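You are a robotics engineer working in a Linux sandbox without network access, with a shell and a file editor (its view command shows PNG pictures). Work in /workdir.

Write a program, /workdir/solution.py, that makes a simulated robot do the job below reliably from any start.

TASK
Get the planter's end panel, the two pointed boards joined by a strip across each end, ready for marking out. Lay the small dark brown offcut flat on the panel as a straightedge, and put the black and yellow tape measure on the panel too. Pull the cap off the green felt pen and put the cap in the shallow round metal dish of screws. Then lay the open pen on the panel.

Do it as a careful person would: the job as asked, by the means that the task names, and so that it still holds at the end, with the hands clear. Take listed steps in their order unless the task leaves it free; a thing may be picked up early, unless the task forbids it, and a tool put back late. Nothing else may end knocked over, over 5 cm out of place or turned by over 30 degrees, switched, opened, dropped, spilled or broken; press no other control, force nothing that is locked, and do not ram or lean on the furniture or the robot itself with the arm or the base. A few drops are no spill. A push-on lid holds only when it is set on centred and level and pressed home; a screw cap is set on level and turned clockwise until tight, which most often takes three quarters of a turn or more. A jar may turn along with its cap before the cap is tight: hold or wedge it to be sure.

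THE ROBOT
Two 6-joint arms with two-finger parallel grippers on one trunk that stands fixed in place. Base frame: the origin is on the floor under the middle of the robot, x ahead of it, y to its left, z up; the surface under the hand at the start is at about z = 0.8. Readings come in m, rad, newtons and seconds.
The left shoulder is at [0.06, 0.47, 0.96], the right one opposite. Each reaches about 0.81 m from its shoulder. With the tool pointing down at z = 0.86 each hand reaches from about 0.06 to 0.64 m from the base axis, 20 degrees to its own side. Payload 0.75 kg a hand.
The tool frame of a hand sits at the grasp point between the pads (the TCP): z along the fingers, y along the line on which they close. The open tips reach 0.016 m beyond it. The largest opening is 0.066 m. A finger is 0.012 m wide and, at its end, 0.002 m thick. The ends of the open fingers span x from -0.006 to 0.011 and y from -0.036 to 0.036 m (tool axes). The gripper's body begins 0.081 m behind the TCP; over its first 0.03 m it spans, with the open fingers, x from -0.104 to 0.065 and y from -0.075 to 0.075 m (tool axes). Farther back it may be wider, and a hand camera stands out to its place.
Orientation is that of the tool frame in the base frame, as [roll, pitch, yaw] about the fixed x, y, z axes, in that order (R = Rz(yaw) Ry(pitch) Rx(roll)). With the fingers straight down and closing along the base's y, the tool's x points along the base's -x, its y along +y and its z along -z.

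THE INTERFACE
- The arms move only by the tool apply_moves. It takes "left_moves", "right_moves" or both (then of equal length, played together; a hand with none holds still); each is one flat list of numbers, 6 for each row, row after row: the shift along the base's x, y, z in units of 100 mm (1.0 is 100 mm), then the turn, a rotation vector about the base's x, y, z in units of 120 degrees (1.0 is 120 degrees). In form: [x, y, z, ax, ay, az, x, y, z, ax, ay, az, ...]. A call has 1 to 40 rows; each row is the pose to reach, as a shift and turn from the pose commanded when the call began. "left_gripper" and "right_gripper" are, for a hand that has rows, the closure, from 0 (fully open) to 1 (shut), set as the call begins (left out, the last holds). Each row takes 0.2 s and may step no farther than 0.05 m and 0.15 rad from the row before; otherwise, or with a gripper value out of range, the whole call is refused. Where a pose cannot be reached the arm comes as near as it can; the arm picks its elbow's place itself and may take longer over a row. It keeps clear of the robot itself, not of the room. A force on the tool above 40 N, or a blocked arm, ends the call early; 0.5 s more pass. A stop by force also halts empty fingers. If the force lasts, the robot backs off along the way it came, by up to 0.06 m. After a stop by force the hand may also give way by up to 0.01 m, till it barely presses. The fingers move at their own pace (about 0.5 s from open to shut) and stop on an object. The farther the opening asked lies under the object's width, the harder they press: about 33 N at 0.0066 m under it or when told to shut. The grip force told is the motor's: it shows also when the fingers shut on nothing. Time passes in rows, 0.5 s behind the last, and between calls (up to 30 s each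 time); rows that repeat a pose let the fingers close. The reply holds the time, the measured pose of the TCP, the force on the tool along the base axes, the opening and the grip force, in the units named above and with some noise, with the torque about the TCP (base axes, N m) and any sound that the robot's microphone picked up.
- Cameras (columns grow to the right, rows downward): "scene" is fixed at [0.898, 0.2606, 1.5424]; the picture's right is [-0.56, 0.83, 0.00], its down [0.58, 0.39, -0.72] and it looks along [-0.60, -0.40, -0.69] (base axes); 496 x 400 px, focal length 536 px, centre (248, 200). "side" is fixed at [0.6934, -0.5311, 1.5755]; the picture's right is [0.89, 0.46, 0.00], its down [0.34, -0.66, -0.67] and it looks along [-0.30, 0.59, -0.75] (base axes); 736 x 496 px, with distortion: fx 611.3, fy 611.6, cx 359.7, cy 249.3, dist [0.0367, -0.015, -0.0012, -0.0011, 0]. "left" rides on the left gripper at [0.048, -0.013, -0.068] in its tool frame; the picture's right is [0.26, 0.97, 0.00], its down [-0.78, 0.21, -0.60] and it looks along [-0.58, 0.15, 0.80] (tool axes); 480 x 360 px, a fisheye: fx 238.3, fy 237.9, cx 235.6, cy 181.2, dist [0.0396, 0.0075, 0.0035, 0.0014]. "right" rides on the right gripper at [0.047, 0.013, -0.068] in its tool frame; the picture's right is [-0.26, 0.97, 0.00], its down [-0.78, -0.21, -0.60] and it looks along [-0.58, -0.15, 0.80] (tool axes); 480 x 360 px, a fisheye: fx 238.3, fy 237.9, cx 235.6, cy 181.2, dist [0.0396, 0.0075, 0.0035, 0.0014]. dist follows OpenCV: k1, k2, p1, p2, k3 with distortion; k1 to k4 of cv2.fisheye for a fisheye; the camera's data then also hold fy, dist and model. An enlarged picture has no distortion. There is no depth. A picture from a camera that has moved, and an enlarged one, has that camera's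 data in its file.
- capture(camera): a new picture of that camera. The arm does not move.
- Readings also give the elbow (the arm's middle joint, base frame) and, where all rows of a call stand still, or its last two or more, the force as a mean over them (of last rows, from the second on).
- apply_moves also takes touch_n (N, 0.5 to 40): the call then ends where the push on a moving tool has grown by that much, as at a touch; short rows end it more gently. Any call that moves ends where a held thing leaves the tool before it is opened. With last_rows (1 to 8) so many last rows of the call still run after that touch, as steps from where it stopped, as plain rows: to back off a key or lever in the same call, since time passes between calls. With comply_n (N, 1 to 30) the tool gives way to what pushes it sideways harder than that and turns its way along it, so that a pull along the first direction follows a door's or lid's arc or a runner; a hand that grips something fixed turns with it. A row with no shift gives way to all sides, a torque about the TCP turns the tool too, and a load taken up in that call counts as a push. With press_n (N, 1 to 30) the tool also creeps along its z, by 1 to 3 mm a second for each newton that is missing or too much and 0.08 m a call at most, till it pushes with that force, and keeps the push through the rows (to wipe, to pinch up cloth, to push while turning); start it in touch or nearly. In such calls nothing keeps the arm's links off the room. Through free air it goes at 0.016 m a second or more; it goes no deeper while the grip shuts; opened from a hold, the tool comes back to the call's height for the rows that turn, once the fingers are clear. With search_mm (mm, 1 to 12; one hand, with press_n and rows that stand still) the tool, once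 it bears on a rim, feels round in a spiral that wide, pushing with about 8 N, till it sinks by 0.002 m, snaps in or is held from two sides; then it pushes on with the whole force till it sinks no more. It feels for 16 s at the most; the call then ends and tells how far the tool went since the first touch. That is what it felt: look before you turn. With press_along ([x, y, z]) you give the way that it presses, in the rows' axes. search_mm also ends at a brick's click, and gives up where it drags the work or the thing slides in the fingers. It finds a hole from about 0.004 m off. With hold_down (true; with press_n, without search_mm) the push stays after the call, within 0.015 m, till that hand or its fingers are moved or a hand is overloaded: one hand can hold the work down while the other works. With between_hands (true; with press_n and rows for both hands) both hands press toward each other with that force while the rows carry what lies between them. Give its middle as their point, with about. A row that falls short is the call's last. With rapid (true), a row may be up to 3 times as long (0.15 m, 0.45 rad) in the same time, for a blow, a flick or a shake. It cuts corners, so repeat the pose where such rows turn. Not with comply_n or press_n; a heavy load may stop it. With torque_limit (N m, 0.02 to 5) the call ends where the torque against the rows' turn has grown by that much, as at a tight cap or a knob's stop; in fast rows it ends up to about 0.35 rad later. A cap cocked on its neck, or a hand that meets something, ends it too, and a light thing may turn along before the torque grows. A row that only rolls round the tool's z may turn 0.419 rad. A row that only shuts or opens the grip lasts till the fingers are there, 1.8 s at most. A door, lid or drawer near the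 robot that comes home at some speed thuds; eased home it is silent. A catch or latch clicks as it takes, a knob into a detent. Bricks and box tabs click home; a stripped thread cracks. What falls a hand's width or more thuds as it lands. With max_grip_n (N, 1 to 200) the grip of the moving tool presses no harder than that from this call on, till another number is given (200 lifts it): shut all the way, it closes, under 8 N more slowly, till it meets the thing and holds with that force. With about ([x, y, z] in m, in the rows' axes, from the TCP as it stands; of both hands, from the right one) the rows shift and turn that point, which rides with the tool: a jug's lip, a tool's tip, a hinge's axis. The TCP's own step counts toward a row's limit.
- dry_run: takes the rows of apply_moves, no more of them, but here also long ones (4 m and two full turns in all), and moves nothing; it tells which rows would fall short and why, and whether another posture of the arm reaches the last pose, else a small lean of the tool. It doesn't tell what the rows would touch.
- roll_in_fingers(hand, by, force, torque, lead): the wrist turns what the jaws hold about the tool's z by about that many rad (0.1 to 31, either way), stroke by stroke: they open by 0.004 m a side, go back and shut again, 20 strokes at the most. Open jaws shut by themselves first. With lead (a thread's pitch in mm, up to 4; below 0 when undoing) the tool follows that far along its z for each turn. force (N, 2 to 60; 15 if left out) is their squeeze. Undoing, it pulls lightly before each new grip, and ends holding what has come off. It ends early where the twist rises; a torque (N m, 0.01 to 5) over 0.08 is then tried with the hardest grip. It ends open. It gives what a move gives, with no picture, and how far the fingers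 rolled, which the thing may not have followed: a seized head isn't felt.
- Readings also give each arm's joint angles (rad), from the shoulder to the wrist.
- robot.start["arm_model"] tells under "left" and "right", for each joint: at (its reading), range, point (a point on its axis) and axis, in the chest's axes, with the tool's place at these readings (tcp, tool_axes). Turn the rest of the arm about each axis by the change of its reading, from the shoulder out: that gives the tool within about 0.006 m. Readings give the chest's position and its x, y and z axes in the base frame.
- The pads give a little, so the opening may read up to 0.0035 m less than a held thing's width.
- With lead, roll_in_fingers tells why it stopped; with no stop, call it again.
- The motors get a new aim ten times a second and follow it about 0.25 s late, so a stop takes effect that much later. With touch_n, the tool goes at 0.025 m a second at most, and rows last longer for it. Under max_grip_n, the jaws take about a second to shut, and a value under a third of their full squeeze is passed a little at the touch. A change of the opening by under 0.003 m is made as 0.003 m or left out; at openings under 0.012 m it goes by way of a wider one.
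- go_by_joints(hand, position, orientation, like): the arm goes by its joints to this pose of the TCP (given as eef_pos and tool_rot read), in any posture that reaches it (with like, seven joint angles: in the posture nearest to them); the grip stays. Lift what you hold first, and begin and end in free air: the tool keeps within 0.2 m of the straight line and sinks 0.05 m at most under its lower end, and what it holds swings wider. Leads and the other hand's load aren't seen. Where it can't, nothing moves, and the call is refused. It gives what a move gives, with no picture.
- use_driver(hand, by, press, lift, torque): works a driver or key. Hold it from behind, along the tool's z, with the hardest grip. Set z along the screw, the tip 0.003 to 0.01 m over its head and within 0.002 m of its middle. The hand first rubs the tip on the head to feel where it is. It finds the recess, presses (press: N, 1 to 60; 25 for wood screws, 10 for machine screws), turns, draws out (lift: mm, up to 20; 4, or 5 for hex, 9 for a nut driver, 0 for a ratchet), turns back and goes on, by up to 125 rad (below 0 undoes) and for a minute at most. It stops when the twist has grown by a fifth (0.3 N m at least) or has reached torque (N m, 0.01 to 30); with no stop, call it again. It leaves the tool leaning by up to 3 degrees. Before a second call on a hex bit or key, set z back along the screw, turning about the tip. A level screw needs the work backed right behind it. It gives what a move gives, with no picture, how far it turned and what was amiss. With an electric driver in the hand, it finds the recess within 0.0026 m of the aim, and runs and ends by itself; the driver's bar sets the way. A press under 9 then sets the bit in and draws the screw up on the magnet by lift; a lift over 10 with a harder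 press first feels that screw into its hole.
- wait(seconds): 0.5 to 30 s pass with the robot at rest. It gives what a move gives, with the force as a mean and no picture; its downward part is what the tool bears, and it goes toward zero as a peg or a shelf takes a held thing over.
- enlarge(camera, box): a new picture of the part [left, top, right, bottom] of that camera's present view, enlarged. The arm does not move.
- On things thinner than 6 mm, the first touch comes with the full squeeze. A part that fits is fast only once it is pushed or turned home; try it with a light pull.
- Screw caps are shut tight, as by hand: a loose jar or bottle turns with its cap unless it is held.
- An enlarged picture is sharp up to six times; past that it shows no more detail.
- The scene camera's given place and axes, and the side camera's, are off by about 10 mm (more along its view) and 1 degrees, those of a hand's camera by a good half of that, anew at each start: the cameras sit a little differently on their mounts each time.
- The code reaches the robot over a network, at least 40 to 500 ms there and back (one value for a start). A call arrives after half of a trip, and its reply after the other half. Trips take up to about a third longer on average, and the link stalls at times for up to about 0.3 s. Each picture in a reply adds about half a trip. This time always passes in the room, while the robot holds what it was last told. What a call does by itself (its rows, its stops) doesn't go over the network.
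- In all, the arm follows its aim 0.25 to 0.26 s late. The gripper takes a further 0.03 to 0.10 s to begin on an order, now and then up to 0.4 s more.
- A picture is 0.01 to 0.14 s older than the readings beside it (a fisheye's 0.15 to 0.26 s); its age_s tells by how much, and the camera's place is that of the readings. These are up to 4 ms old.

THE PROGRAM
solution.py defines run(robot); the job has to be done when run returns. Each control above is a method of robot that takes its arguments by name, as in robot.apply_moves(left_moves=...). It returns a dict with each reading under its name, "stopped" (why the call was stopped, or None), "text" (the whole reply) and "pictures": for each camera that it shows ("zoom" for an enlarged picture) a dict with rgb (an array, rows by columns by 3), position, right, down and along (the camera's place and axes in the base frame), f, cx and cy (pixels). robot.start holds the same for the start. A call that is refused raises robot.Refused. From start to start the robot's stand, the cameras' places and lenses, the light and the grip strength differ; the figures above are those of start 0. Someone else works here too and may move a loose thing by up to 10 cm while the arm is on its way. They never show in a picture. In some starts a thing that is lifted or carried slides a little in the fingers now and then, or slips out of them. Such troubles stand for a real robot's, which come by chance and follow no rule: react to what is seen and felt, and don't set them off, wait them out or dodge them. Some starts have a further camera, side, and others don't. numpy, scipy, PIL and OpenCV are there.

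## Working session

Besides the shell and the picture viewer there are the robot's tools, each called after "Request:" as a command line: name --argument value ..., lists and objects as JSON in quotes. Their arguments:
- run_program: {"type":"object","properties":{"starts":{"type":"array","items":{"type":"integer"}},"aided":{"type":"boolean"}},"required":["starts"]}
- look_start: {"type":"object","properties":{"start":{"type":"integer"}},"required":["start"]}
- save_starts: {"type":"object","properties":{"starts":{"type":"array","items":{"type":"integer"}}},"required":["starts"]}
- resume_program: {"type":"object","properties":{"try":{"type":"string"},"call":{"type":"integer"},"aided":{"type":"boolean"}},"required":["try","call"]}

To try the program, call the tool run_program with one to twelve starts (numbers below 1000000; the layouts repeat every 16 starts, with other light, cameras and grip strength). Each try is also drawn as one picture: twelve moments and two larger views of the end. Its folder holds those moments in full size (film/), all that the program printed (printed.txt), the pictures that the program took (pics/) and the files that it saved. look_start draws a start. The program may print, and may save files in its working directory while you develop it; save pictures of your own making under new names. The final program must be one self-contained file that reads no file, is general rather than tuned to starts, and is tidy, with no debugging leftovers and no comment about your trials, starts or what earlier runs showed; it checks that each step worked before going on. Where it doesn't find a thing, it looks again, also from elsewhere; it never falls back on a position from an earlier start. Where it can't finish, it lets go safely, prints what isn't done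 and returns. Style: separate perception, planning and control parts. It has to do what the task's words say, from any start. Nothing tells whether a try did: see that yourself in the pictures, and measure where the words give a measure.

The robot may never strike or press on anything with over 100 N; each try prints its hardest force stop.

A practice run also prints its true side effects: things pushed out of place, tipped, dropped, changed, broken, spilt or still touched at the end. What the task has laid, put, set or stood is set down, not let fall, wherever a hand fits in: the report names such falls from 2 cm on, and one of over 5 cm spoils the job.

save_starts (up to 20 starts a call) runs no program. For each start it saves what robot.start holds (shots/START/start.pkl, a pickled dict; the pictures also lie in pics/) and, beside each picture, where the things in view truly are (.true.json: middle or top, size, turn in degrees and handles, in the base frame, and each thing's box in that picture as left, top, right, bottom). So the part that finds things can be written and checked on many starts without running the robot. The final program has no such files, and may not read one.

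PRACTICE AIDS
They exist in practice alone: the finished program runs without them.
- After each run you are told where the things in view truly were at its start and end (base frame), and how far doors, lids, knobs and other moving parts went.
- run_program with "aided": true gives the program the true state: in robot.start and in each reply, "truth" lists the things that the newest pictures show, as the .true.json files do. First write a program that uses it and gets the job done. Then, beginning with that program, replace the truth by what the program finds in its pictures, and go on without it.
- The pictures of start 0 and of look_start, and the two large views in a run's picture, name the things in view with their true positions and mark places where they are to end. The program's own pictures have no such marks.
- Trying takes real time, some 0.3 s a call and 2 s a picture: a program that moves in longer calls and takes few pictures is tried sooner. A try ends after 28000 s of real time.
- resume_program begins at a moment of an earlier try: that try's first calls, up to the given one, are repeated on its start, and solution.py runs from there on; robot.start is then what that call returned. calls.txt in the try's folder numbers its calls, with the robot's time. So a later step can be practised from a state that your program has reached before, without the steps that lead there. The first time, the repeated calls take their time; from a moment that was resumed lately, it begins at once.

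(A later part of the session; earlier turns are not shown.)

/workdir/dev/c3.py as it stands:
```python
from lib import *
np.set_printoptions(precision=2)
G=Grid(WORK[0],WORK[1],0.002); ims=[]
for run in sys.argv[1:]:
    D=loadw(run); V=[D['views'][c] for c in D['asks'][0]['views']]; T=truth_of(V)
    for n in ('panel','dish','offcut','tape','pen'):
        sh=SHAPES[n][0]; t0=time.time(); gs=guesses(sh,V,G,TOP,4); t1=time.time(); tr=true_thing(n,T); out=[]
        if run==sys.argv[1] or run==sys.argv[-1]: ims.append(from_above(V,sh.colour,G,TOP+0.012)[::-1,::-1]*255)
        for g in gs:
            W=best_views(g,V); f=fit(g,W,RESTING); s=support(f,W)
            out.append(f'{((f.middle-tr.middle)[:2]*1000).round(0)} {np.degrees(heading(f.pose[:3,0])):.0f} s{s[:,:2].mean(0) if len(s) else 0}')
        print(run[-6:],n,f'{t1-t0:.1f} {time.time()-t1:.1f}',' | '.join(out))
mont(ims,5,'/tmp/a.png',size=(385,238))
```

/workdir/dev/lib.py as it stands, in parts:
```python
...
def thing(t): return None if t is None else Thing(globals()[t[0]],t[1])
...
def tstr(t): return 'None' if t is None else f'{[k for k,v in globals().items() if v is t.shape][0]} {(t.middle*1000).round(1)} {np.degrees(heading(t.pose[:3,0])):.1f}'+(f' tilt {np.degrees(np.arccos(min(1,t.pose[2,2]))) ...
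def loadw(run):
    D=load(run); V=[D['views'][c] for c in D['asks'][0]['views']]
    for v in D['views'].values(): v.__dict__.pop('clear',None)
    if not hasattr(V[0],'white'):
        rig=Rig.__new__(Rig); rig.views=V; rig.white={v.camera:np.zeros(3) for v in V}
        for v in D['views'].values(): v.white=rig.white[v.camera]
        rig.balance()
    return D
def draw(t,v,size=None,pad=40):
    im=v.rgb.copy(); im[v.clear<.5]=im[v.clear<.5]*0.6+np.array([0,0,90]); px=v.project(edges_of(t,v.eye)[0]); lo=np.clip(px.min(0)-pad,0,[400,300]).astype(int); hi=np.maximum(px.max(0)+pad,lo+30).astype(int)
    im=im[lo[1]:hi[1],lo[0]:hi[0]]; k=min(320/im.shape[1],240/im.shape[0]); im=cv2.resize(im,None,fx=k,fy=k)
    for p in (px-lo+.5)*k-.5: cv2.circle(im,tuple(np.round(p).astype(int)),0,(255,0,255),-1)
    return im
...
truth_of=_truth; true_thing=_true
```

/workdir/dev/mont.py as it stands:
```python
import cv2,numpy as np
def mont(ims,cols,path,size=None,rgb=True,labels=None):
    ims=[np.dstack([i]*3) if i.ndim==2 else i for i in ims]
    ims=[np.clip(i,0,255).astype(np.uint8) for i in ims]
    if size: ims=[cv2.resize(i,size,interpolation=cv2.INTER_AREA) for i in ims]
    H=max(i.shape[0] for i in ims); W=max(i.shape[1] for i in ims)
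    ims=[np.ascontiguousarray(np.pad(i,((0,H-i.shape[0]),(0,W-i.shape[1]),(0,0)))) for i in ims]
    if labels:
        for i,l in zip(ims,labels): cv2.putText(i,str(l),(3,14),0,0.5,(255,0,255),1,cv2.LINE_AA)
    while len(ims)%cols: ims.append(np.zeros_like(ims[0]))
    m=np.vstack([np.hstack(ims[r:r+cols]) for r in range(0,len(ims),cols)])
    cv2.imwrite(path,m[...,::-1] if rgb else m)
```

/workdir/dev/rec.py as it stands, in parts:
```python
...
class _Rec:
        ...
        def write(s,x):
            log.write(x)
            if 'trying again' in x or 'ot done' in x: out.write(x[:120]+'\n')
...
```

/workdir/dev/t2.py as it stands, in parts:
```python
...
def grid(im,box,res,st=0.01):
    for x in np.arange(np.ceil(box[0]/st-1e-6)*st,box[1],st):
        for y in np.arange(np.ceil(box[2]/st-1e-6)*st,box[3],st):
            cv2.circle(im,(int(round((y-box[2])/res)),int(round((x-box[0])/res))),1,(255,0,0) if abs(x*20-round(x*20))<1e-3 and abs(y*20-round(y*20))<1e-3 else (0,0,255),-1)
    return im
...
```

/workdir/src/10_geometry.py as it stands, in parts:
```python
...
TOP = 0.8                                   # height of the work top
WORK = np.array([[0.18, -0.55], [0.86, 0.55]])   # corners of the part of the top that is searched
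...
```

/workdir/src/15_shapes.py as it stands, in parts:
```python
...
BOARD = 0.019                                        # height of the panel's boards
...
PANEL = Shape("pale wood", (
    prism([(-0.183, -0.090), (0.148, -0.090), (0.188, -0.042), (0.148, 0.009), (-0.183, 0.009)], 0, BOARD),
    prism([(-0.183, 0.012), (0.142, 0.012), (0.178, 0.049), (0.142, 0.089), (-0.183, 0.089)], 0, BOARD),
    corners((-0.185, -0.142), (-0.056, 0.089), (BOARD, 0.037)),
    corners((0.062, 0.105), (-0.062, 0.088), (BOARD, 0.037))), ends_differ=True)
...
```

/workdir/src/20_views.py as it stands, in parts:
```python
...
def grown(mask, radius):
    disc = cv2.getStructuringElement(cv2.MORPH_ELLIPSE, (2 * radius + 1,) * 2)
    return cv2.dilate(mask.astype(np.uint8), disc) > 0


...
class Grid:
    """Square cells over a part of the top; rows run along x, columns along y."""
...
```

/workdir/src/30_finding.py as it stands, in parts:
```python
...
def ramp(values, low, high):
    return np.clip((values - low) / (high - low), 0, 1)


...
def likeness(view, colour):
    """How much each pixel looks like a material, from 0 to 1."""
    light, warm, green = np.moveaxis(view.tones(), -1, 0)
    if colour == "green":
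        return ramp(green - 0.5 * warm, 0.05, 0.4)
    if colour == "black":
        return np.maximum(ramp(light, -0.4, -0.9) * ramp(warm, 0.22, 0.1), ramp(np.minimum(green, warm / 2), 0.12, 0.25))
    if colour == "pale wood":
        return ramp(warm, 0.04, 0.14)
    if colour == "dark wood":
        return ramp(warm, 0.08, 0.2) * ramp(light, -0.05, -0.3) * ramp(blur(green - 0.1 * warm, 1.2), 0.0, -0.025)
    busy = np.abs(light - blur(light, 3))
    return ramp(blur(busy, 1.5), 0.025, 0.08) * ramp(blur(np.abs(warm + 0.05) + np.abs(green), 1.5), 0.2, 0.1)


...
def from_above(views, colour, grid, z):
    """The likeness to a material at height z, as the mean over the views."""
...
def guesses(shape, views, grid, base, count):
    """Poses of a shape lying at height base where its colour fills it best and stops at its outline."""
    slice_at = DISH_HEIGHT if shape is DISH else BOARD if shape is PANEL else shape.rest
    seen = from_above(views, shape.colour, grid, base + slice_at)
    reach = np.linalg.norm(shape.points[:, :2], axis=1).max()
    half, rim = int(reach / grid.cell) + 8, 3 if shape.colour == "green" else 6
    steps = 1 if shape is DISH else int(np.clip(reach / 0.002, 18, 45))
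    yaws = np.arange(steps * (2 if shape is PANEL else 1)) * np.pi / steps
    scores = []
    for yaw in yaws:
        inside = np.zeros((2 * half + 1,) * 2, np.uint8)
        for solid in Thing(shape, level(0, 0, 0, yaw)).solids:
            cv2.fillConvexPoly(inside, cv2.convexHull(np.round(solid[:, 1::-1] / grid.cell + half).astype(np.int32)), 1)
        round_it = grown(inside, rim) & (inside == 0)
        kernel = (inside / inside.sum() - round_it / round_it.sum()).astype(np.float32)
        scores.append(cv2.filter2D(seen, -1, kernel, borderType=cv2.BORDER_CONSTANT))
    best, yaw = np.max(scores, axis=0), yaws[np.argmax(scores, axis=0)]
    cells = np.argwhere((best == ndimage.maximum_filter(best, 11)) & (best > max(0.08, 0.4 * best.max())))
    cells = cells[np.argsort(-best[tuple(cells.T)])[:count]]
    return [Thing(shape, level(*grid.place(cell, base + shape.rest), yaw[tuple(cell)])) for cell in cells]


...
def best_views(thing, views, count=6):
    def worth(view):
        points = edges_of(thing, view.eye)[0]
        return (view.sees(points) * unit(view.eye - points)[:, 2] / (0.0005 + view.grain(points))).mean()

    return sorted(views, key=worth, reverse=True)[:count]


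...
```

View /tmp/a.png

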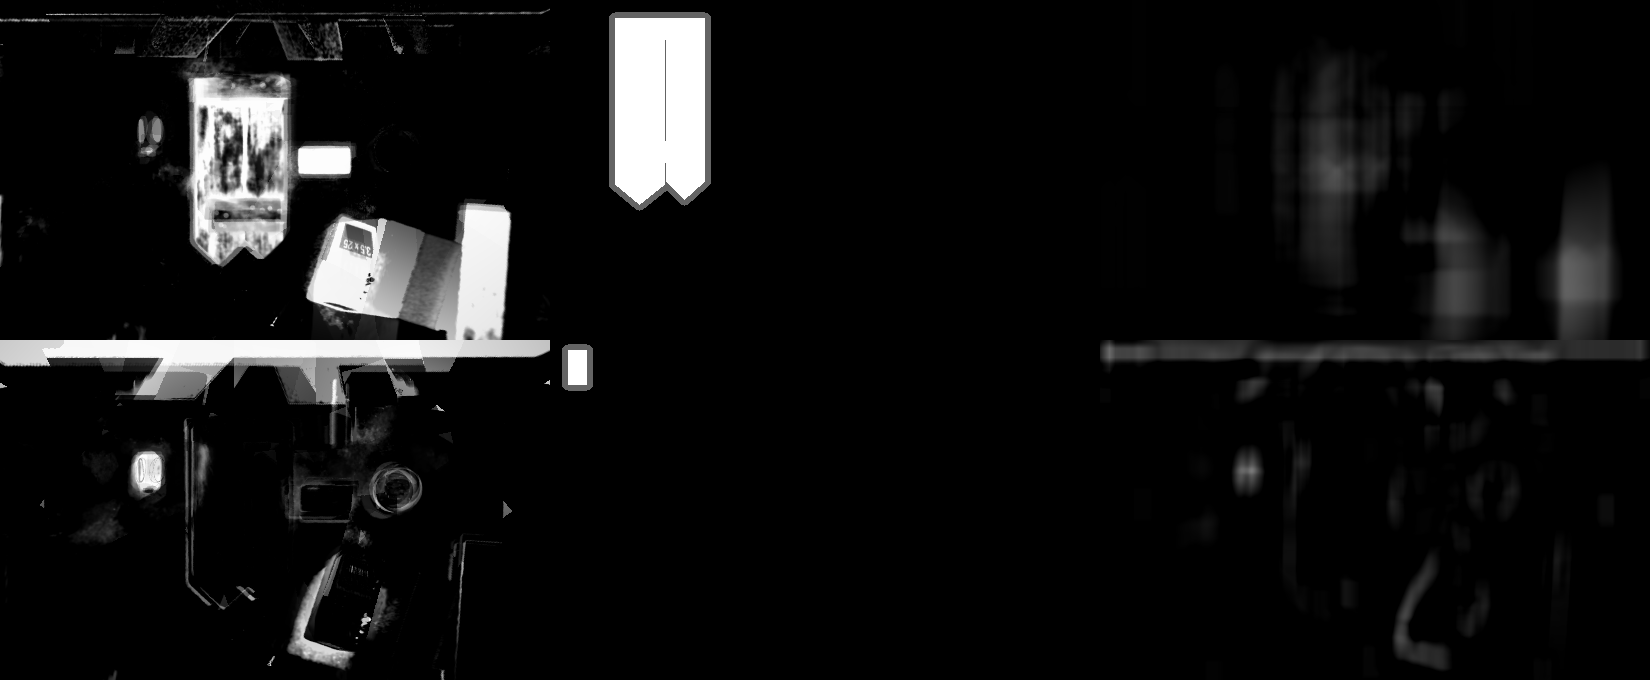

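```bash
cd /workdir && python - <<'E'
p='src/30_finding.py'; s=open(p).read()
s=s.replace('''    half, rim = int(reach / grid.cell) + 8, 3 if shape.colour == "green" else 6
''','''    half, rim = int(reach / grid.cell) + 12, 2 if shape.colour == "green" else 5
''')
s=s.replace('round_it = grown(inside, rim) & (inside == 0)','round_it = grown(inside, 2 * rim) & ~grown(inside, rim)')
s=s.replace('kernel, borderType=cv2.BORDER_CONSTANT))','kernel, borderType=cv2.BORDER_REPLICATE))')
s=s.replace('return ramp(warm, 0.04, 0.14)','return ramp(warm, 0.03, 0.11)')
open(p,'w').write(s)
E
cd dev && timeout 550 python c3.py 008_start0 009_start1 009_start2 009_start3 009_start4 009_start6 009_start7 009_start9 | cut -c1-170
```

```text
start0 panel 1.5 0.9 [ 1. -1.] 0 s[0.56 0.8 ] | [240. 440.] 176 s[0.3  0.55] | [214. 350.] 77 s[0.23 0.63] | [-90.  53.] -103 s[0.1  0.63]
start0 dish 0.5 0.5 [ 2. -1.] 1 s[0.77 0.62] | [-257. -740.] 0 s[0.23 0.57] | [-276.  -92.] -1 s[0.21 0.42] | [ -28. -505.] -3 s[0.19 0.34]
start0 offcut 0.7 0.5 [ 2. -1.] 90 s[0.87 0.74] | [299. 261.] 155 s[0.2  0.25] | [250.  58.] -2 s[0.33 0.3 ] | [223. 144.] 161 s[0.18 0.25]
start0 tape 0.5 0.4 [ 3. -3.] 0 s[0.52 0.9 ] | [371. 355.] 75 s[0.11 0.23] | [363. 323.] 74 s[0.12 0.2 ] | [-172.   18.] 87 s[0.12 0.39]
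start0 pen 0.6 0.3 [ 1. -1.] -1 s[0.88 0.94]
start1 panel 1.5 0.7 [-2.  5.] -0 s[0.6 1. ] | [-92.  58.] -94 s[0.12 0.62] | [-91.  87.] 87 s[0.15 0.65] | [101. 214.] 176 s[0.16 0.5 ]
start1 dish 0.4 0.3 [-1.  3.] -0 s[0.72 0.73] | [-312.   63.] -0 s[0.1  0.36] | [ -30. -497.] -1 s[0.3  0.35] | [-328. -436.] -2 s[0.25 0.44]
start1 offcut 0.6 0.1 [-1.  4.] 90 s[0.89 0.76]
start1 tape 0.6 0.2 [1. 3.] -1 s[0.62 0.91] | [329. 457.] 166 s[0.08 0.19] | [352. 452.] 168 s[0.08 0.2 ] | [-208.  461.] 50 s[0.09 0.47]
start1 pen 0.6 0.0 [-1.  4.] -0 s[0.85 0.95]
start2 panel 1.5 0.6 [-1.  1.] -0 s[0.57 0.89] | [-23.   1.] -180 s[0.25 0.85] | [38. 57.] 135 s[0.13 0.68] | [246. 517.] 176 s[0.17 0.67]
start2 dish 0.3 0.3 [1. 1.] -1 s[0.63 0.69] | [-282. -768.] 1 s[0.29 0.34] | [170. -68.] 3 s[0.33 0.27] | [ -31. -498.] 1 s[0.25 0.39]
start2 offcut 0.6 0.2 [1. 1.] 90 s[0.91 0.73] | [232.  50.] 71 s[0.36 0.15] | [-113. -238.] 1 s[0.29 0.3 ]
start2 tape 0.5 0.1 [ 1. -0.] -1 s[0.57 0.93] | [-251. -213.] 82 s[0.1 0.9] | [-233. -276.] 105 s[0.08 0.18] | [-181.  -34.] 125 s[0.06 0.39]
start2 pen 0.6 0.0 [1. 2.] -1 s[0.89 0.97]
start3 panel 1.4 0.6 [ 0. -1.] -0 s[0.51 0.82] | [-25.  -1.] 180 s[0.23 0.72] | [197. 229.] 155 s[0.18 0.62] | [228. 208.] -27 s[0.16 0.55]
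start3 dish 0.3 0.2 [ 1. -1.] -0 s[0.72 0.6 ] | [ -32. -507.] 2 s[0.21 0.33] | [-273. -781.] 2 s[0.21 0.3 ] | [-273. -633.] 0 s[0.15 0.41]
start3 offcut 0.5 0.1 [ 1. -0.] 90 s[0.84 0.71] | [248.  53.] 71 s[0.38 0.34]
start3 tape 0.5 0.1 [ 2. -1.] -179 s[0.51 0.92] | [369. 347.] 78 s[0.09 0.12] | [-175.    4.] 126 s[0.06 0.37] | [-173.  502.] 91 s[0.19 0.35]
start3 pen 0.6 0.0 [ 1. -0.] -0 s[0.88 0.92]
start4 panel 1.4 0.6 [0. 0.] 0 s[0.6  0.99] | [34. 64.] 136 s[0.16 0.77] | [-86.  73.] 70 s[0.14 0.63] | [60. 83.] 105 s[0.17 0.72]
start4 dish 0.3 0.2 [1. 1.] 2 s[0.79 0.73] | [-328. -428.] 1 s[0.19 0.54] | [-308. -655.] -0 s[0.07 0.43] | [-335. -458.] -2 s[0.25 0.66]
start4 offcut 0.5 0.1 [1. 0.] 90 s[0.92 0.71] | [280.  58.] 179 s[0.4  0.51]
start4 tape 0.5 0.2 [ 3. -1.] -0 s[0.63 0.92] | [282. 338.] 159 s[0.2  0.43] | [-176.  -85.] 90 s[0.06 0.19] | [-193.  -62.] 179 s[0.06 0.19]
start4 pen 0.6 0.1 [0. 0.] -0 s[0.85 0.98]
start6 panel 1.4 0.6 [4. 1.] 0 s[0.57 0.92] | [-102.   -1.] -179 s[0.26 0.79] | [34. 62.] 135 s[0.11 0.67] | [194. 238.] 125 s[0.15 0.36]
start6 dish 0.4 0.2 [2. 0.] 1 s[0.68 0.61] | [-246. -708.] -1 s[0.1  0.46] | [-276.  192.] -1 s[0.23 0.71] | [-222. -408.] 1 s[0.17 0.3 ]
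start6 offcut 0.6 0.2 [4. 1.] 90 s[0.89 0.81] | [249.  41.] 12 s[0.35 0.34] | [128. 334.] 86 s[0.46 0.43]
start6 tape 0.5 0.1 [ 7. -1.] 1 s[0.54 0.85] | [286. 425.] 91 s[0.16 0.21] | [273. 435.] 132 s[0.14 0.2 ] | [372. 362.] 78 s[0.1  0.14]
start6 pen 0.7 0.0 [ 2. -0.] -0 s[0.85 0.93]
start7 panel 1.5 0.6 [-4.  0.] -0 s[0.59 0.95] | [248. 184.] 165 s[0.21 0.48] | [284. 177.] 169 s[0.23 0.49] | [30. 65.] 136 s[0.15 0.72]
start7 dish 0.4 0.3 [-2.  0.] -0 s[0.78 0.7 ] | [-300.   63.] 1 s[0.09 0.29] | [-270. -152.] -1 s[0.27 0.3 ] | [ -34. -503.] 5 s[0.24 0.37]
start7 offcut 0.6 0.1 [-2. -0.] 90 s[0.9  0.69] | [311. -53.] 17 s[0.13 0.08]
start7 tape 0.5 0.1 [-1. -1.] 0 s[0.56 0.9 ] | [296. 332.] 161 s[0.31 0.44] | [-197.  308.] 6 s[0.25 0.48] | [-276.  573.] 92 s[0.08 0.79]
start7 pen 0.6 0.0 [-3.  0.] -1 s[0.88 0.99]
start9 panel 1.4 0.7 [228. 451.] 179 s[0.23 0.5 ] | [251. 438.] -4 s[0.26 0.58] | [243. 224.] -176 s[0.23 0.68] | [135. 184.] 14 s[0.22 0.65]
start9 dish 0.3 0.5 [2. 1.] 2 s[0.75 0.6 ] | [ -38. -514.] -1 s[0.21 0.31] | [-230. -488.] 1 s[0.16 0.25] | [ 398. -564.] -2 s[0.21 0.48]
start9 offcut 0.5 0.4 [2. 2.] 90 s[0.86 0.76] | [-113. -238.] -0 s[0.3  0.39] | [269.  67.] 146 s[0.36 0.57] | [260.  83.] 162 s[0.4  0.44]
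start9 tape 0.4 0.3 [3. 1.] 1 s[0.54 0.86] | [-243.  725.] 96 s[0.15 0.76] | [-171.  502.] 80 s[0.13 0.5 ] | [-248.  735.] 6 s[0.09 0.75]
start9 pen 0.6 0.3 [1. 2.] -0 s[0.85 0.87]
```

```bash
cd /workdir/dev && cat > c4.py <<'E'
from lib import *
np.set_printoptions(precision=2)
G=grid=Grid(WORK[0],WORK[1],0.002)
ims=[]
for run in ('009_start9','009_start3'):
    D=loadw(run); V=[D['views'][c] for c in D['asks'][0]['views']]; T=truth_of(V)
    seen=from_above(V,PANEL.colour,G,TOP+BOARD); ims.append(seen*255)
    print([tstr(g) for g in guesses(PANEL,V,G,TOP,12)])
    p=true_thing('panel',T); W=best_views(p,V); f=fit(p,W,RESTING)
    for v in (W[0],[w for w in V if w.camera=='scene'][0]): ims.append(cv2.resize(draw(f,v),None,fx=1.4,fy=1.4))
mont(ims,3,'/tmp/a.png')
E
python c4.py
```

```text
['PANEL [745. 377. 800.] 176.0', 'PANEL [767. 375. 800.] -4.0', 'PANEL [759. 155. 800.] -176.0', 'PANEL [655. 117. 800.] 16.0', 'PANEL [543. -67. 800.] 0.0', 'PANEL [653. 151. 800.] 0.0', 'PANEL [637. 111. 800.] -160.0', 'PANEL [431.  -1. 800.] 76.0', 'PANEL [429. -17. 800.] -104.0', 'PANEL [493. -69. 800.] 180.0', 'PANEL [747. 127. 800.] -16.0', 'PANEL [731. 131. 800.] 164.0']
['PANEL [521. -69. 800.] 0.0', 'PANEL [501. -71. 800.] 180.0', 'PANEL [719. 151. 800.] 152.0', 'PANEL [751. 135. 800.] -28.0', 'PANEL [679. 175. 800.] 144.0', 'PANEL [691. 305. 800.] 96.0', 'PANEL [689. 283. 800.] -84.0', 'PANEL [653. 143. 800.] -4.0', 'PANEL [619. 143. 800.] 180.0', 'PANEL [561. -11. 800.] 132.0', 'PANEL [417. -71. 800.] 180.0', 'PANEL [425.  -1. 800.] 76.0']
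```

View /tmp/a.png

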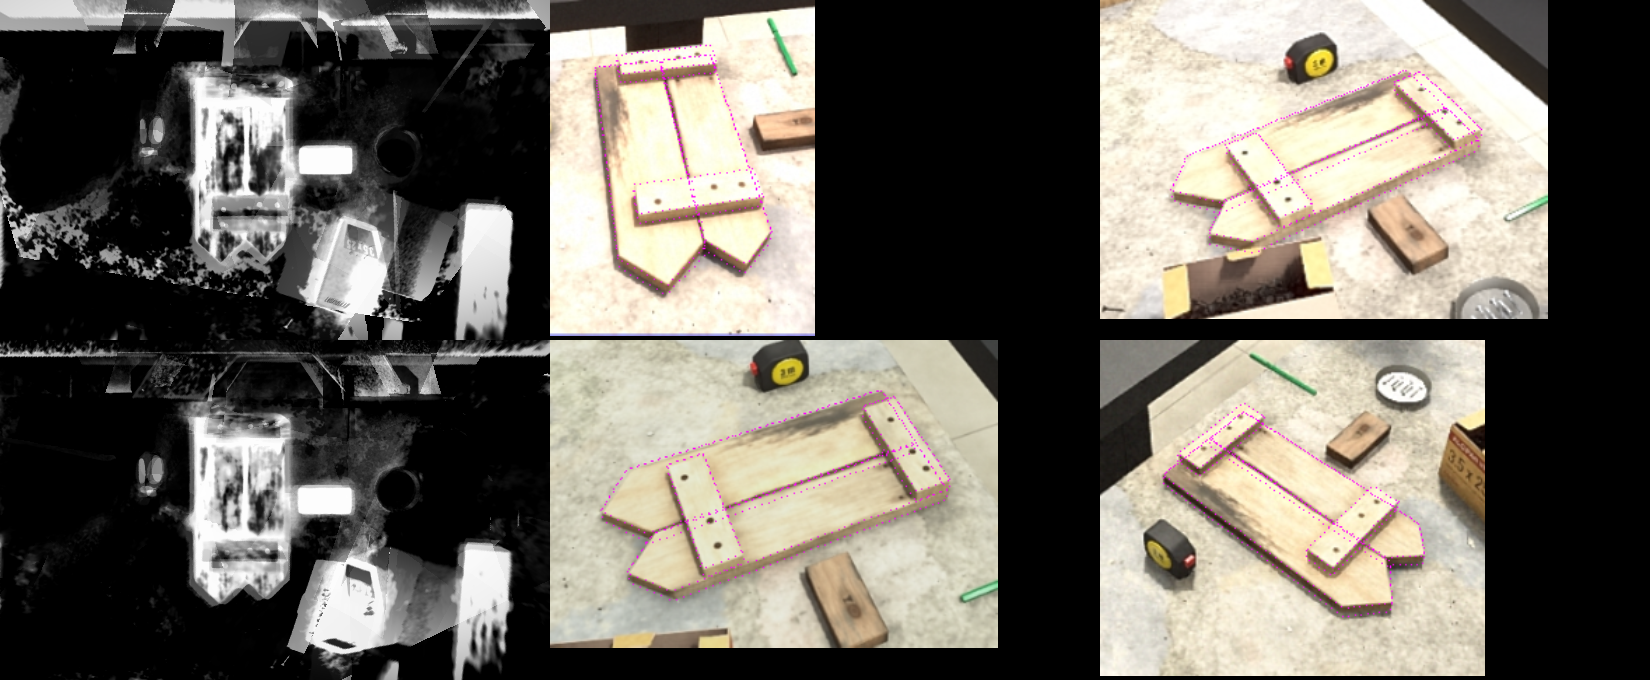

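```bash
cd /workdir/dev && grep -n "#" ../runs/009_start9/log.txt | cut -c1-130; cat > c4.py <<'E'
from lib import *
ims=[]
for run in ('009_start9','009_start4'):
    D=loadw(run)
    for k,a in enumerate(D['asks']):
        nm=a['args'][0] if a['args'] else None
        if k>4 and (a['fn']=='confirm_held' or isinstance(nm,str) and nm in('pen','cap','open pen')):
            t=thing(a['out'])
            for c in a['views'][:4]:
                v=D['views'][c]
                if len(ims)<24: ims.append(draw(t,v,pad=25))
mont(ims,6,'/tmp/a.png')
E
python c4.py
```

```text
19:  [52] #0 find panel 14 -> PANEL [520. -70. 800.] yaw 0.0 tilt 0 0.0s
20:  [52] #1 find dish 14 -> DISH [480. 250. 800.] yaw 0.0 tilt 0 0.0s
21:  [52] #2 find offcut 14 -> OFFCUT [500. 100. 810.] yaw -90.0 tilt 0 0.0s
22:  [52] #3 find tape 14 -> TAPE_STANDING [ 440. -250.  827.] yaw 0.0 tilt 0 0.0s
23:  [52] #4 find pen 14 -> PEN [314. 142. 804.] yaw 0.0 tilt 0 0.0s
24:  [52] #5 find_clutter  14 -> 1 0.0s
26:  [60] #6 confirm offcut 3 -> OFFCUT [500. 100. 810.] yaw -90.0 tilt 0 0.0s
30:  [67] #7 confirm offcut 1 -> OFFCUT [500. 100. 810.] yaw -90.0 tilt 0 0.0s
35:  [77] #8 confirm panel 3 -> PANEL [520. -70. 800.] yaw 0.0 tilt 0 0.0s
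44:  [99] #9 find offcut 4 -> OFFCUT [447. -19. 829.] yaw 0.0 tilt 0 0.0s
46:  [107] #10 confirm tape 3 -> TAPE_STANDING [ 440. -250.  827.] yaw 0.0 tilt 0 0.0s
50:  [117] #11 confirm tape 1 -> TAPE_STANDING [ 440. -250.  827.] yaw 0.0 tilt 0 0.0s
55:  [127] #12 confirm panel 3 -> PANEL [520. -71. 800.] yaw 0.0 tilt 0 0.0s
65:  [149] #13 find tape 4 -> TAPE_STANDING [ 528. -135.  845.] yaw 0.0 tilt 0 0.0s
70:  [159] #14 find_screws  4 -> 91 0.0s
72:  [165] #15 confirm pen 3 -> PEN [314. 142. 804.] yaw 0.0 tilt 0 0.0s
76:  [174] #16 confirm pen 1 -> PEN [314. 142. 804.] yaw 0.0 tilt 0 0.0s
85:  [194] #17 confirm_held  4 -> PEN [407.  85. 844.] yaw -90.0 tilt 0 0.0s
90:  [208] #18 confirm dish 3 -> DISH [480. 250. 800.] yaw 0.0 tilt 0 0.0s
99:  [229] #19 find cap 4 -> CAP [475. 271. 809.] yaw 4.0 tilt 0 0.0s
103:  [238] #20 confirm panel 3 -> PANEL [520. -71. 800.] yaw 0.0 tilt 0 0.0s
112:  [258] #21 find open pen 4 -> BARREL [464. -77. 822.] yaw 180.0 tilt 0 0.0s
```

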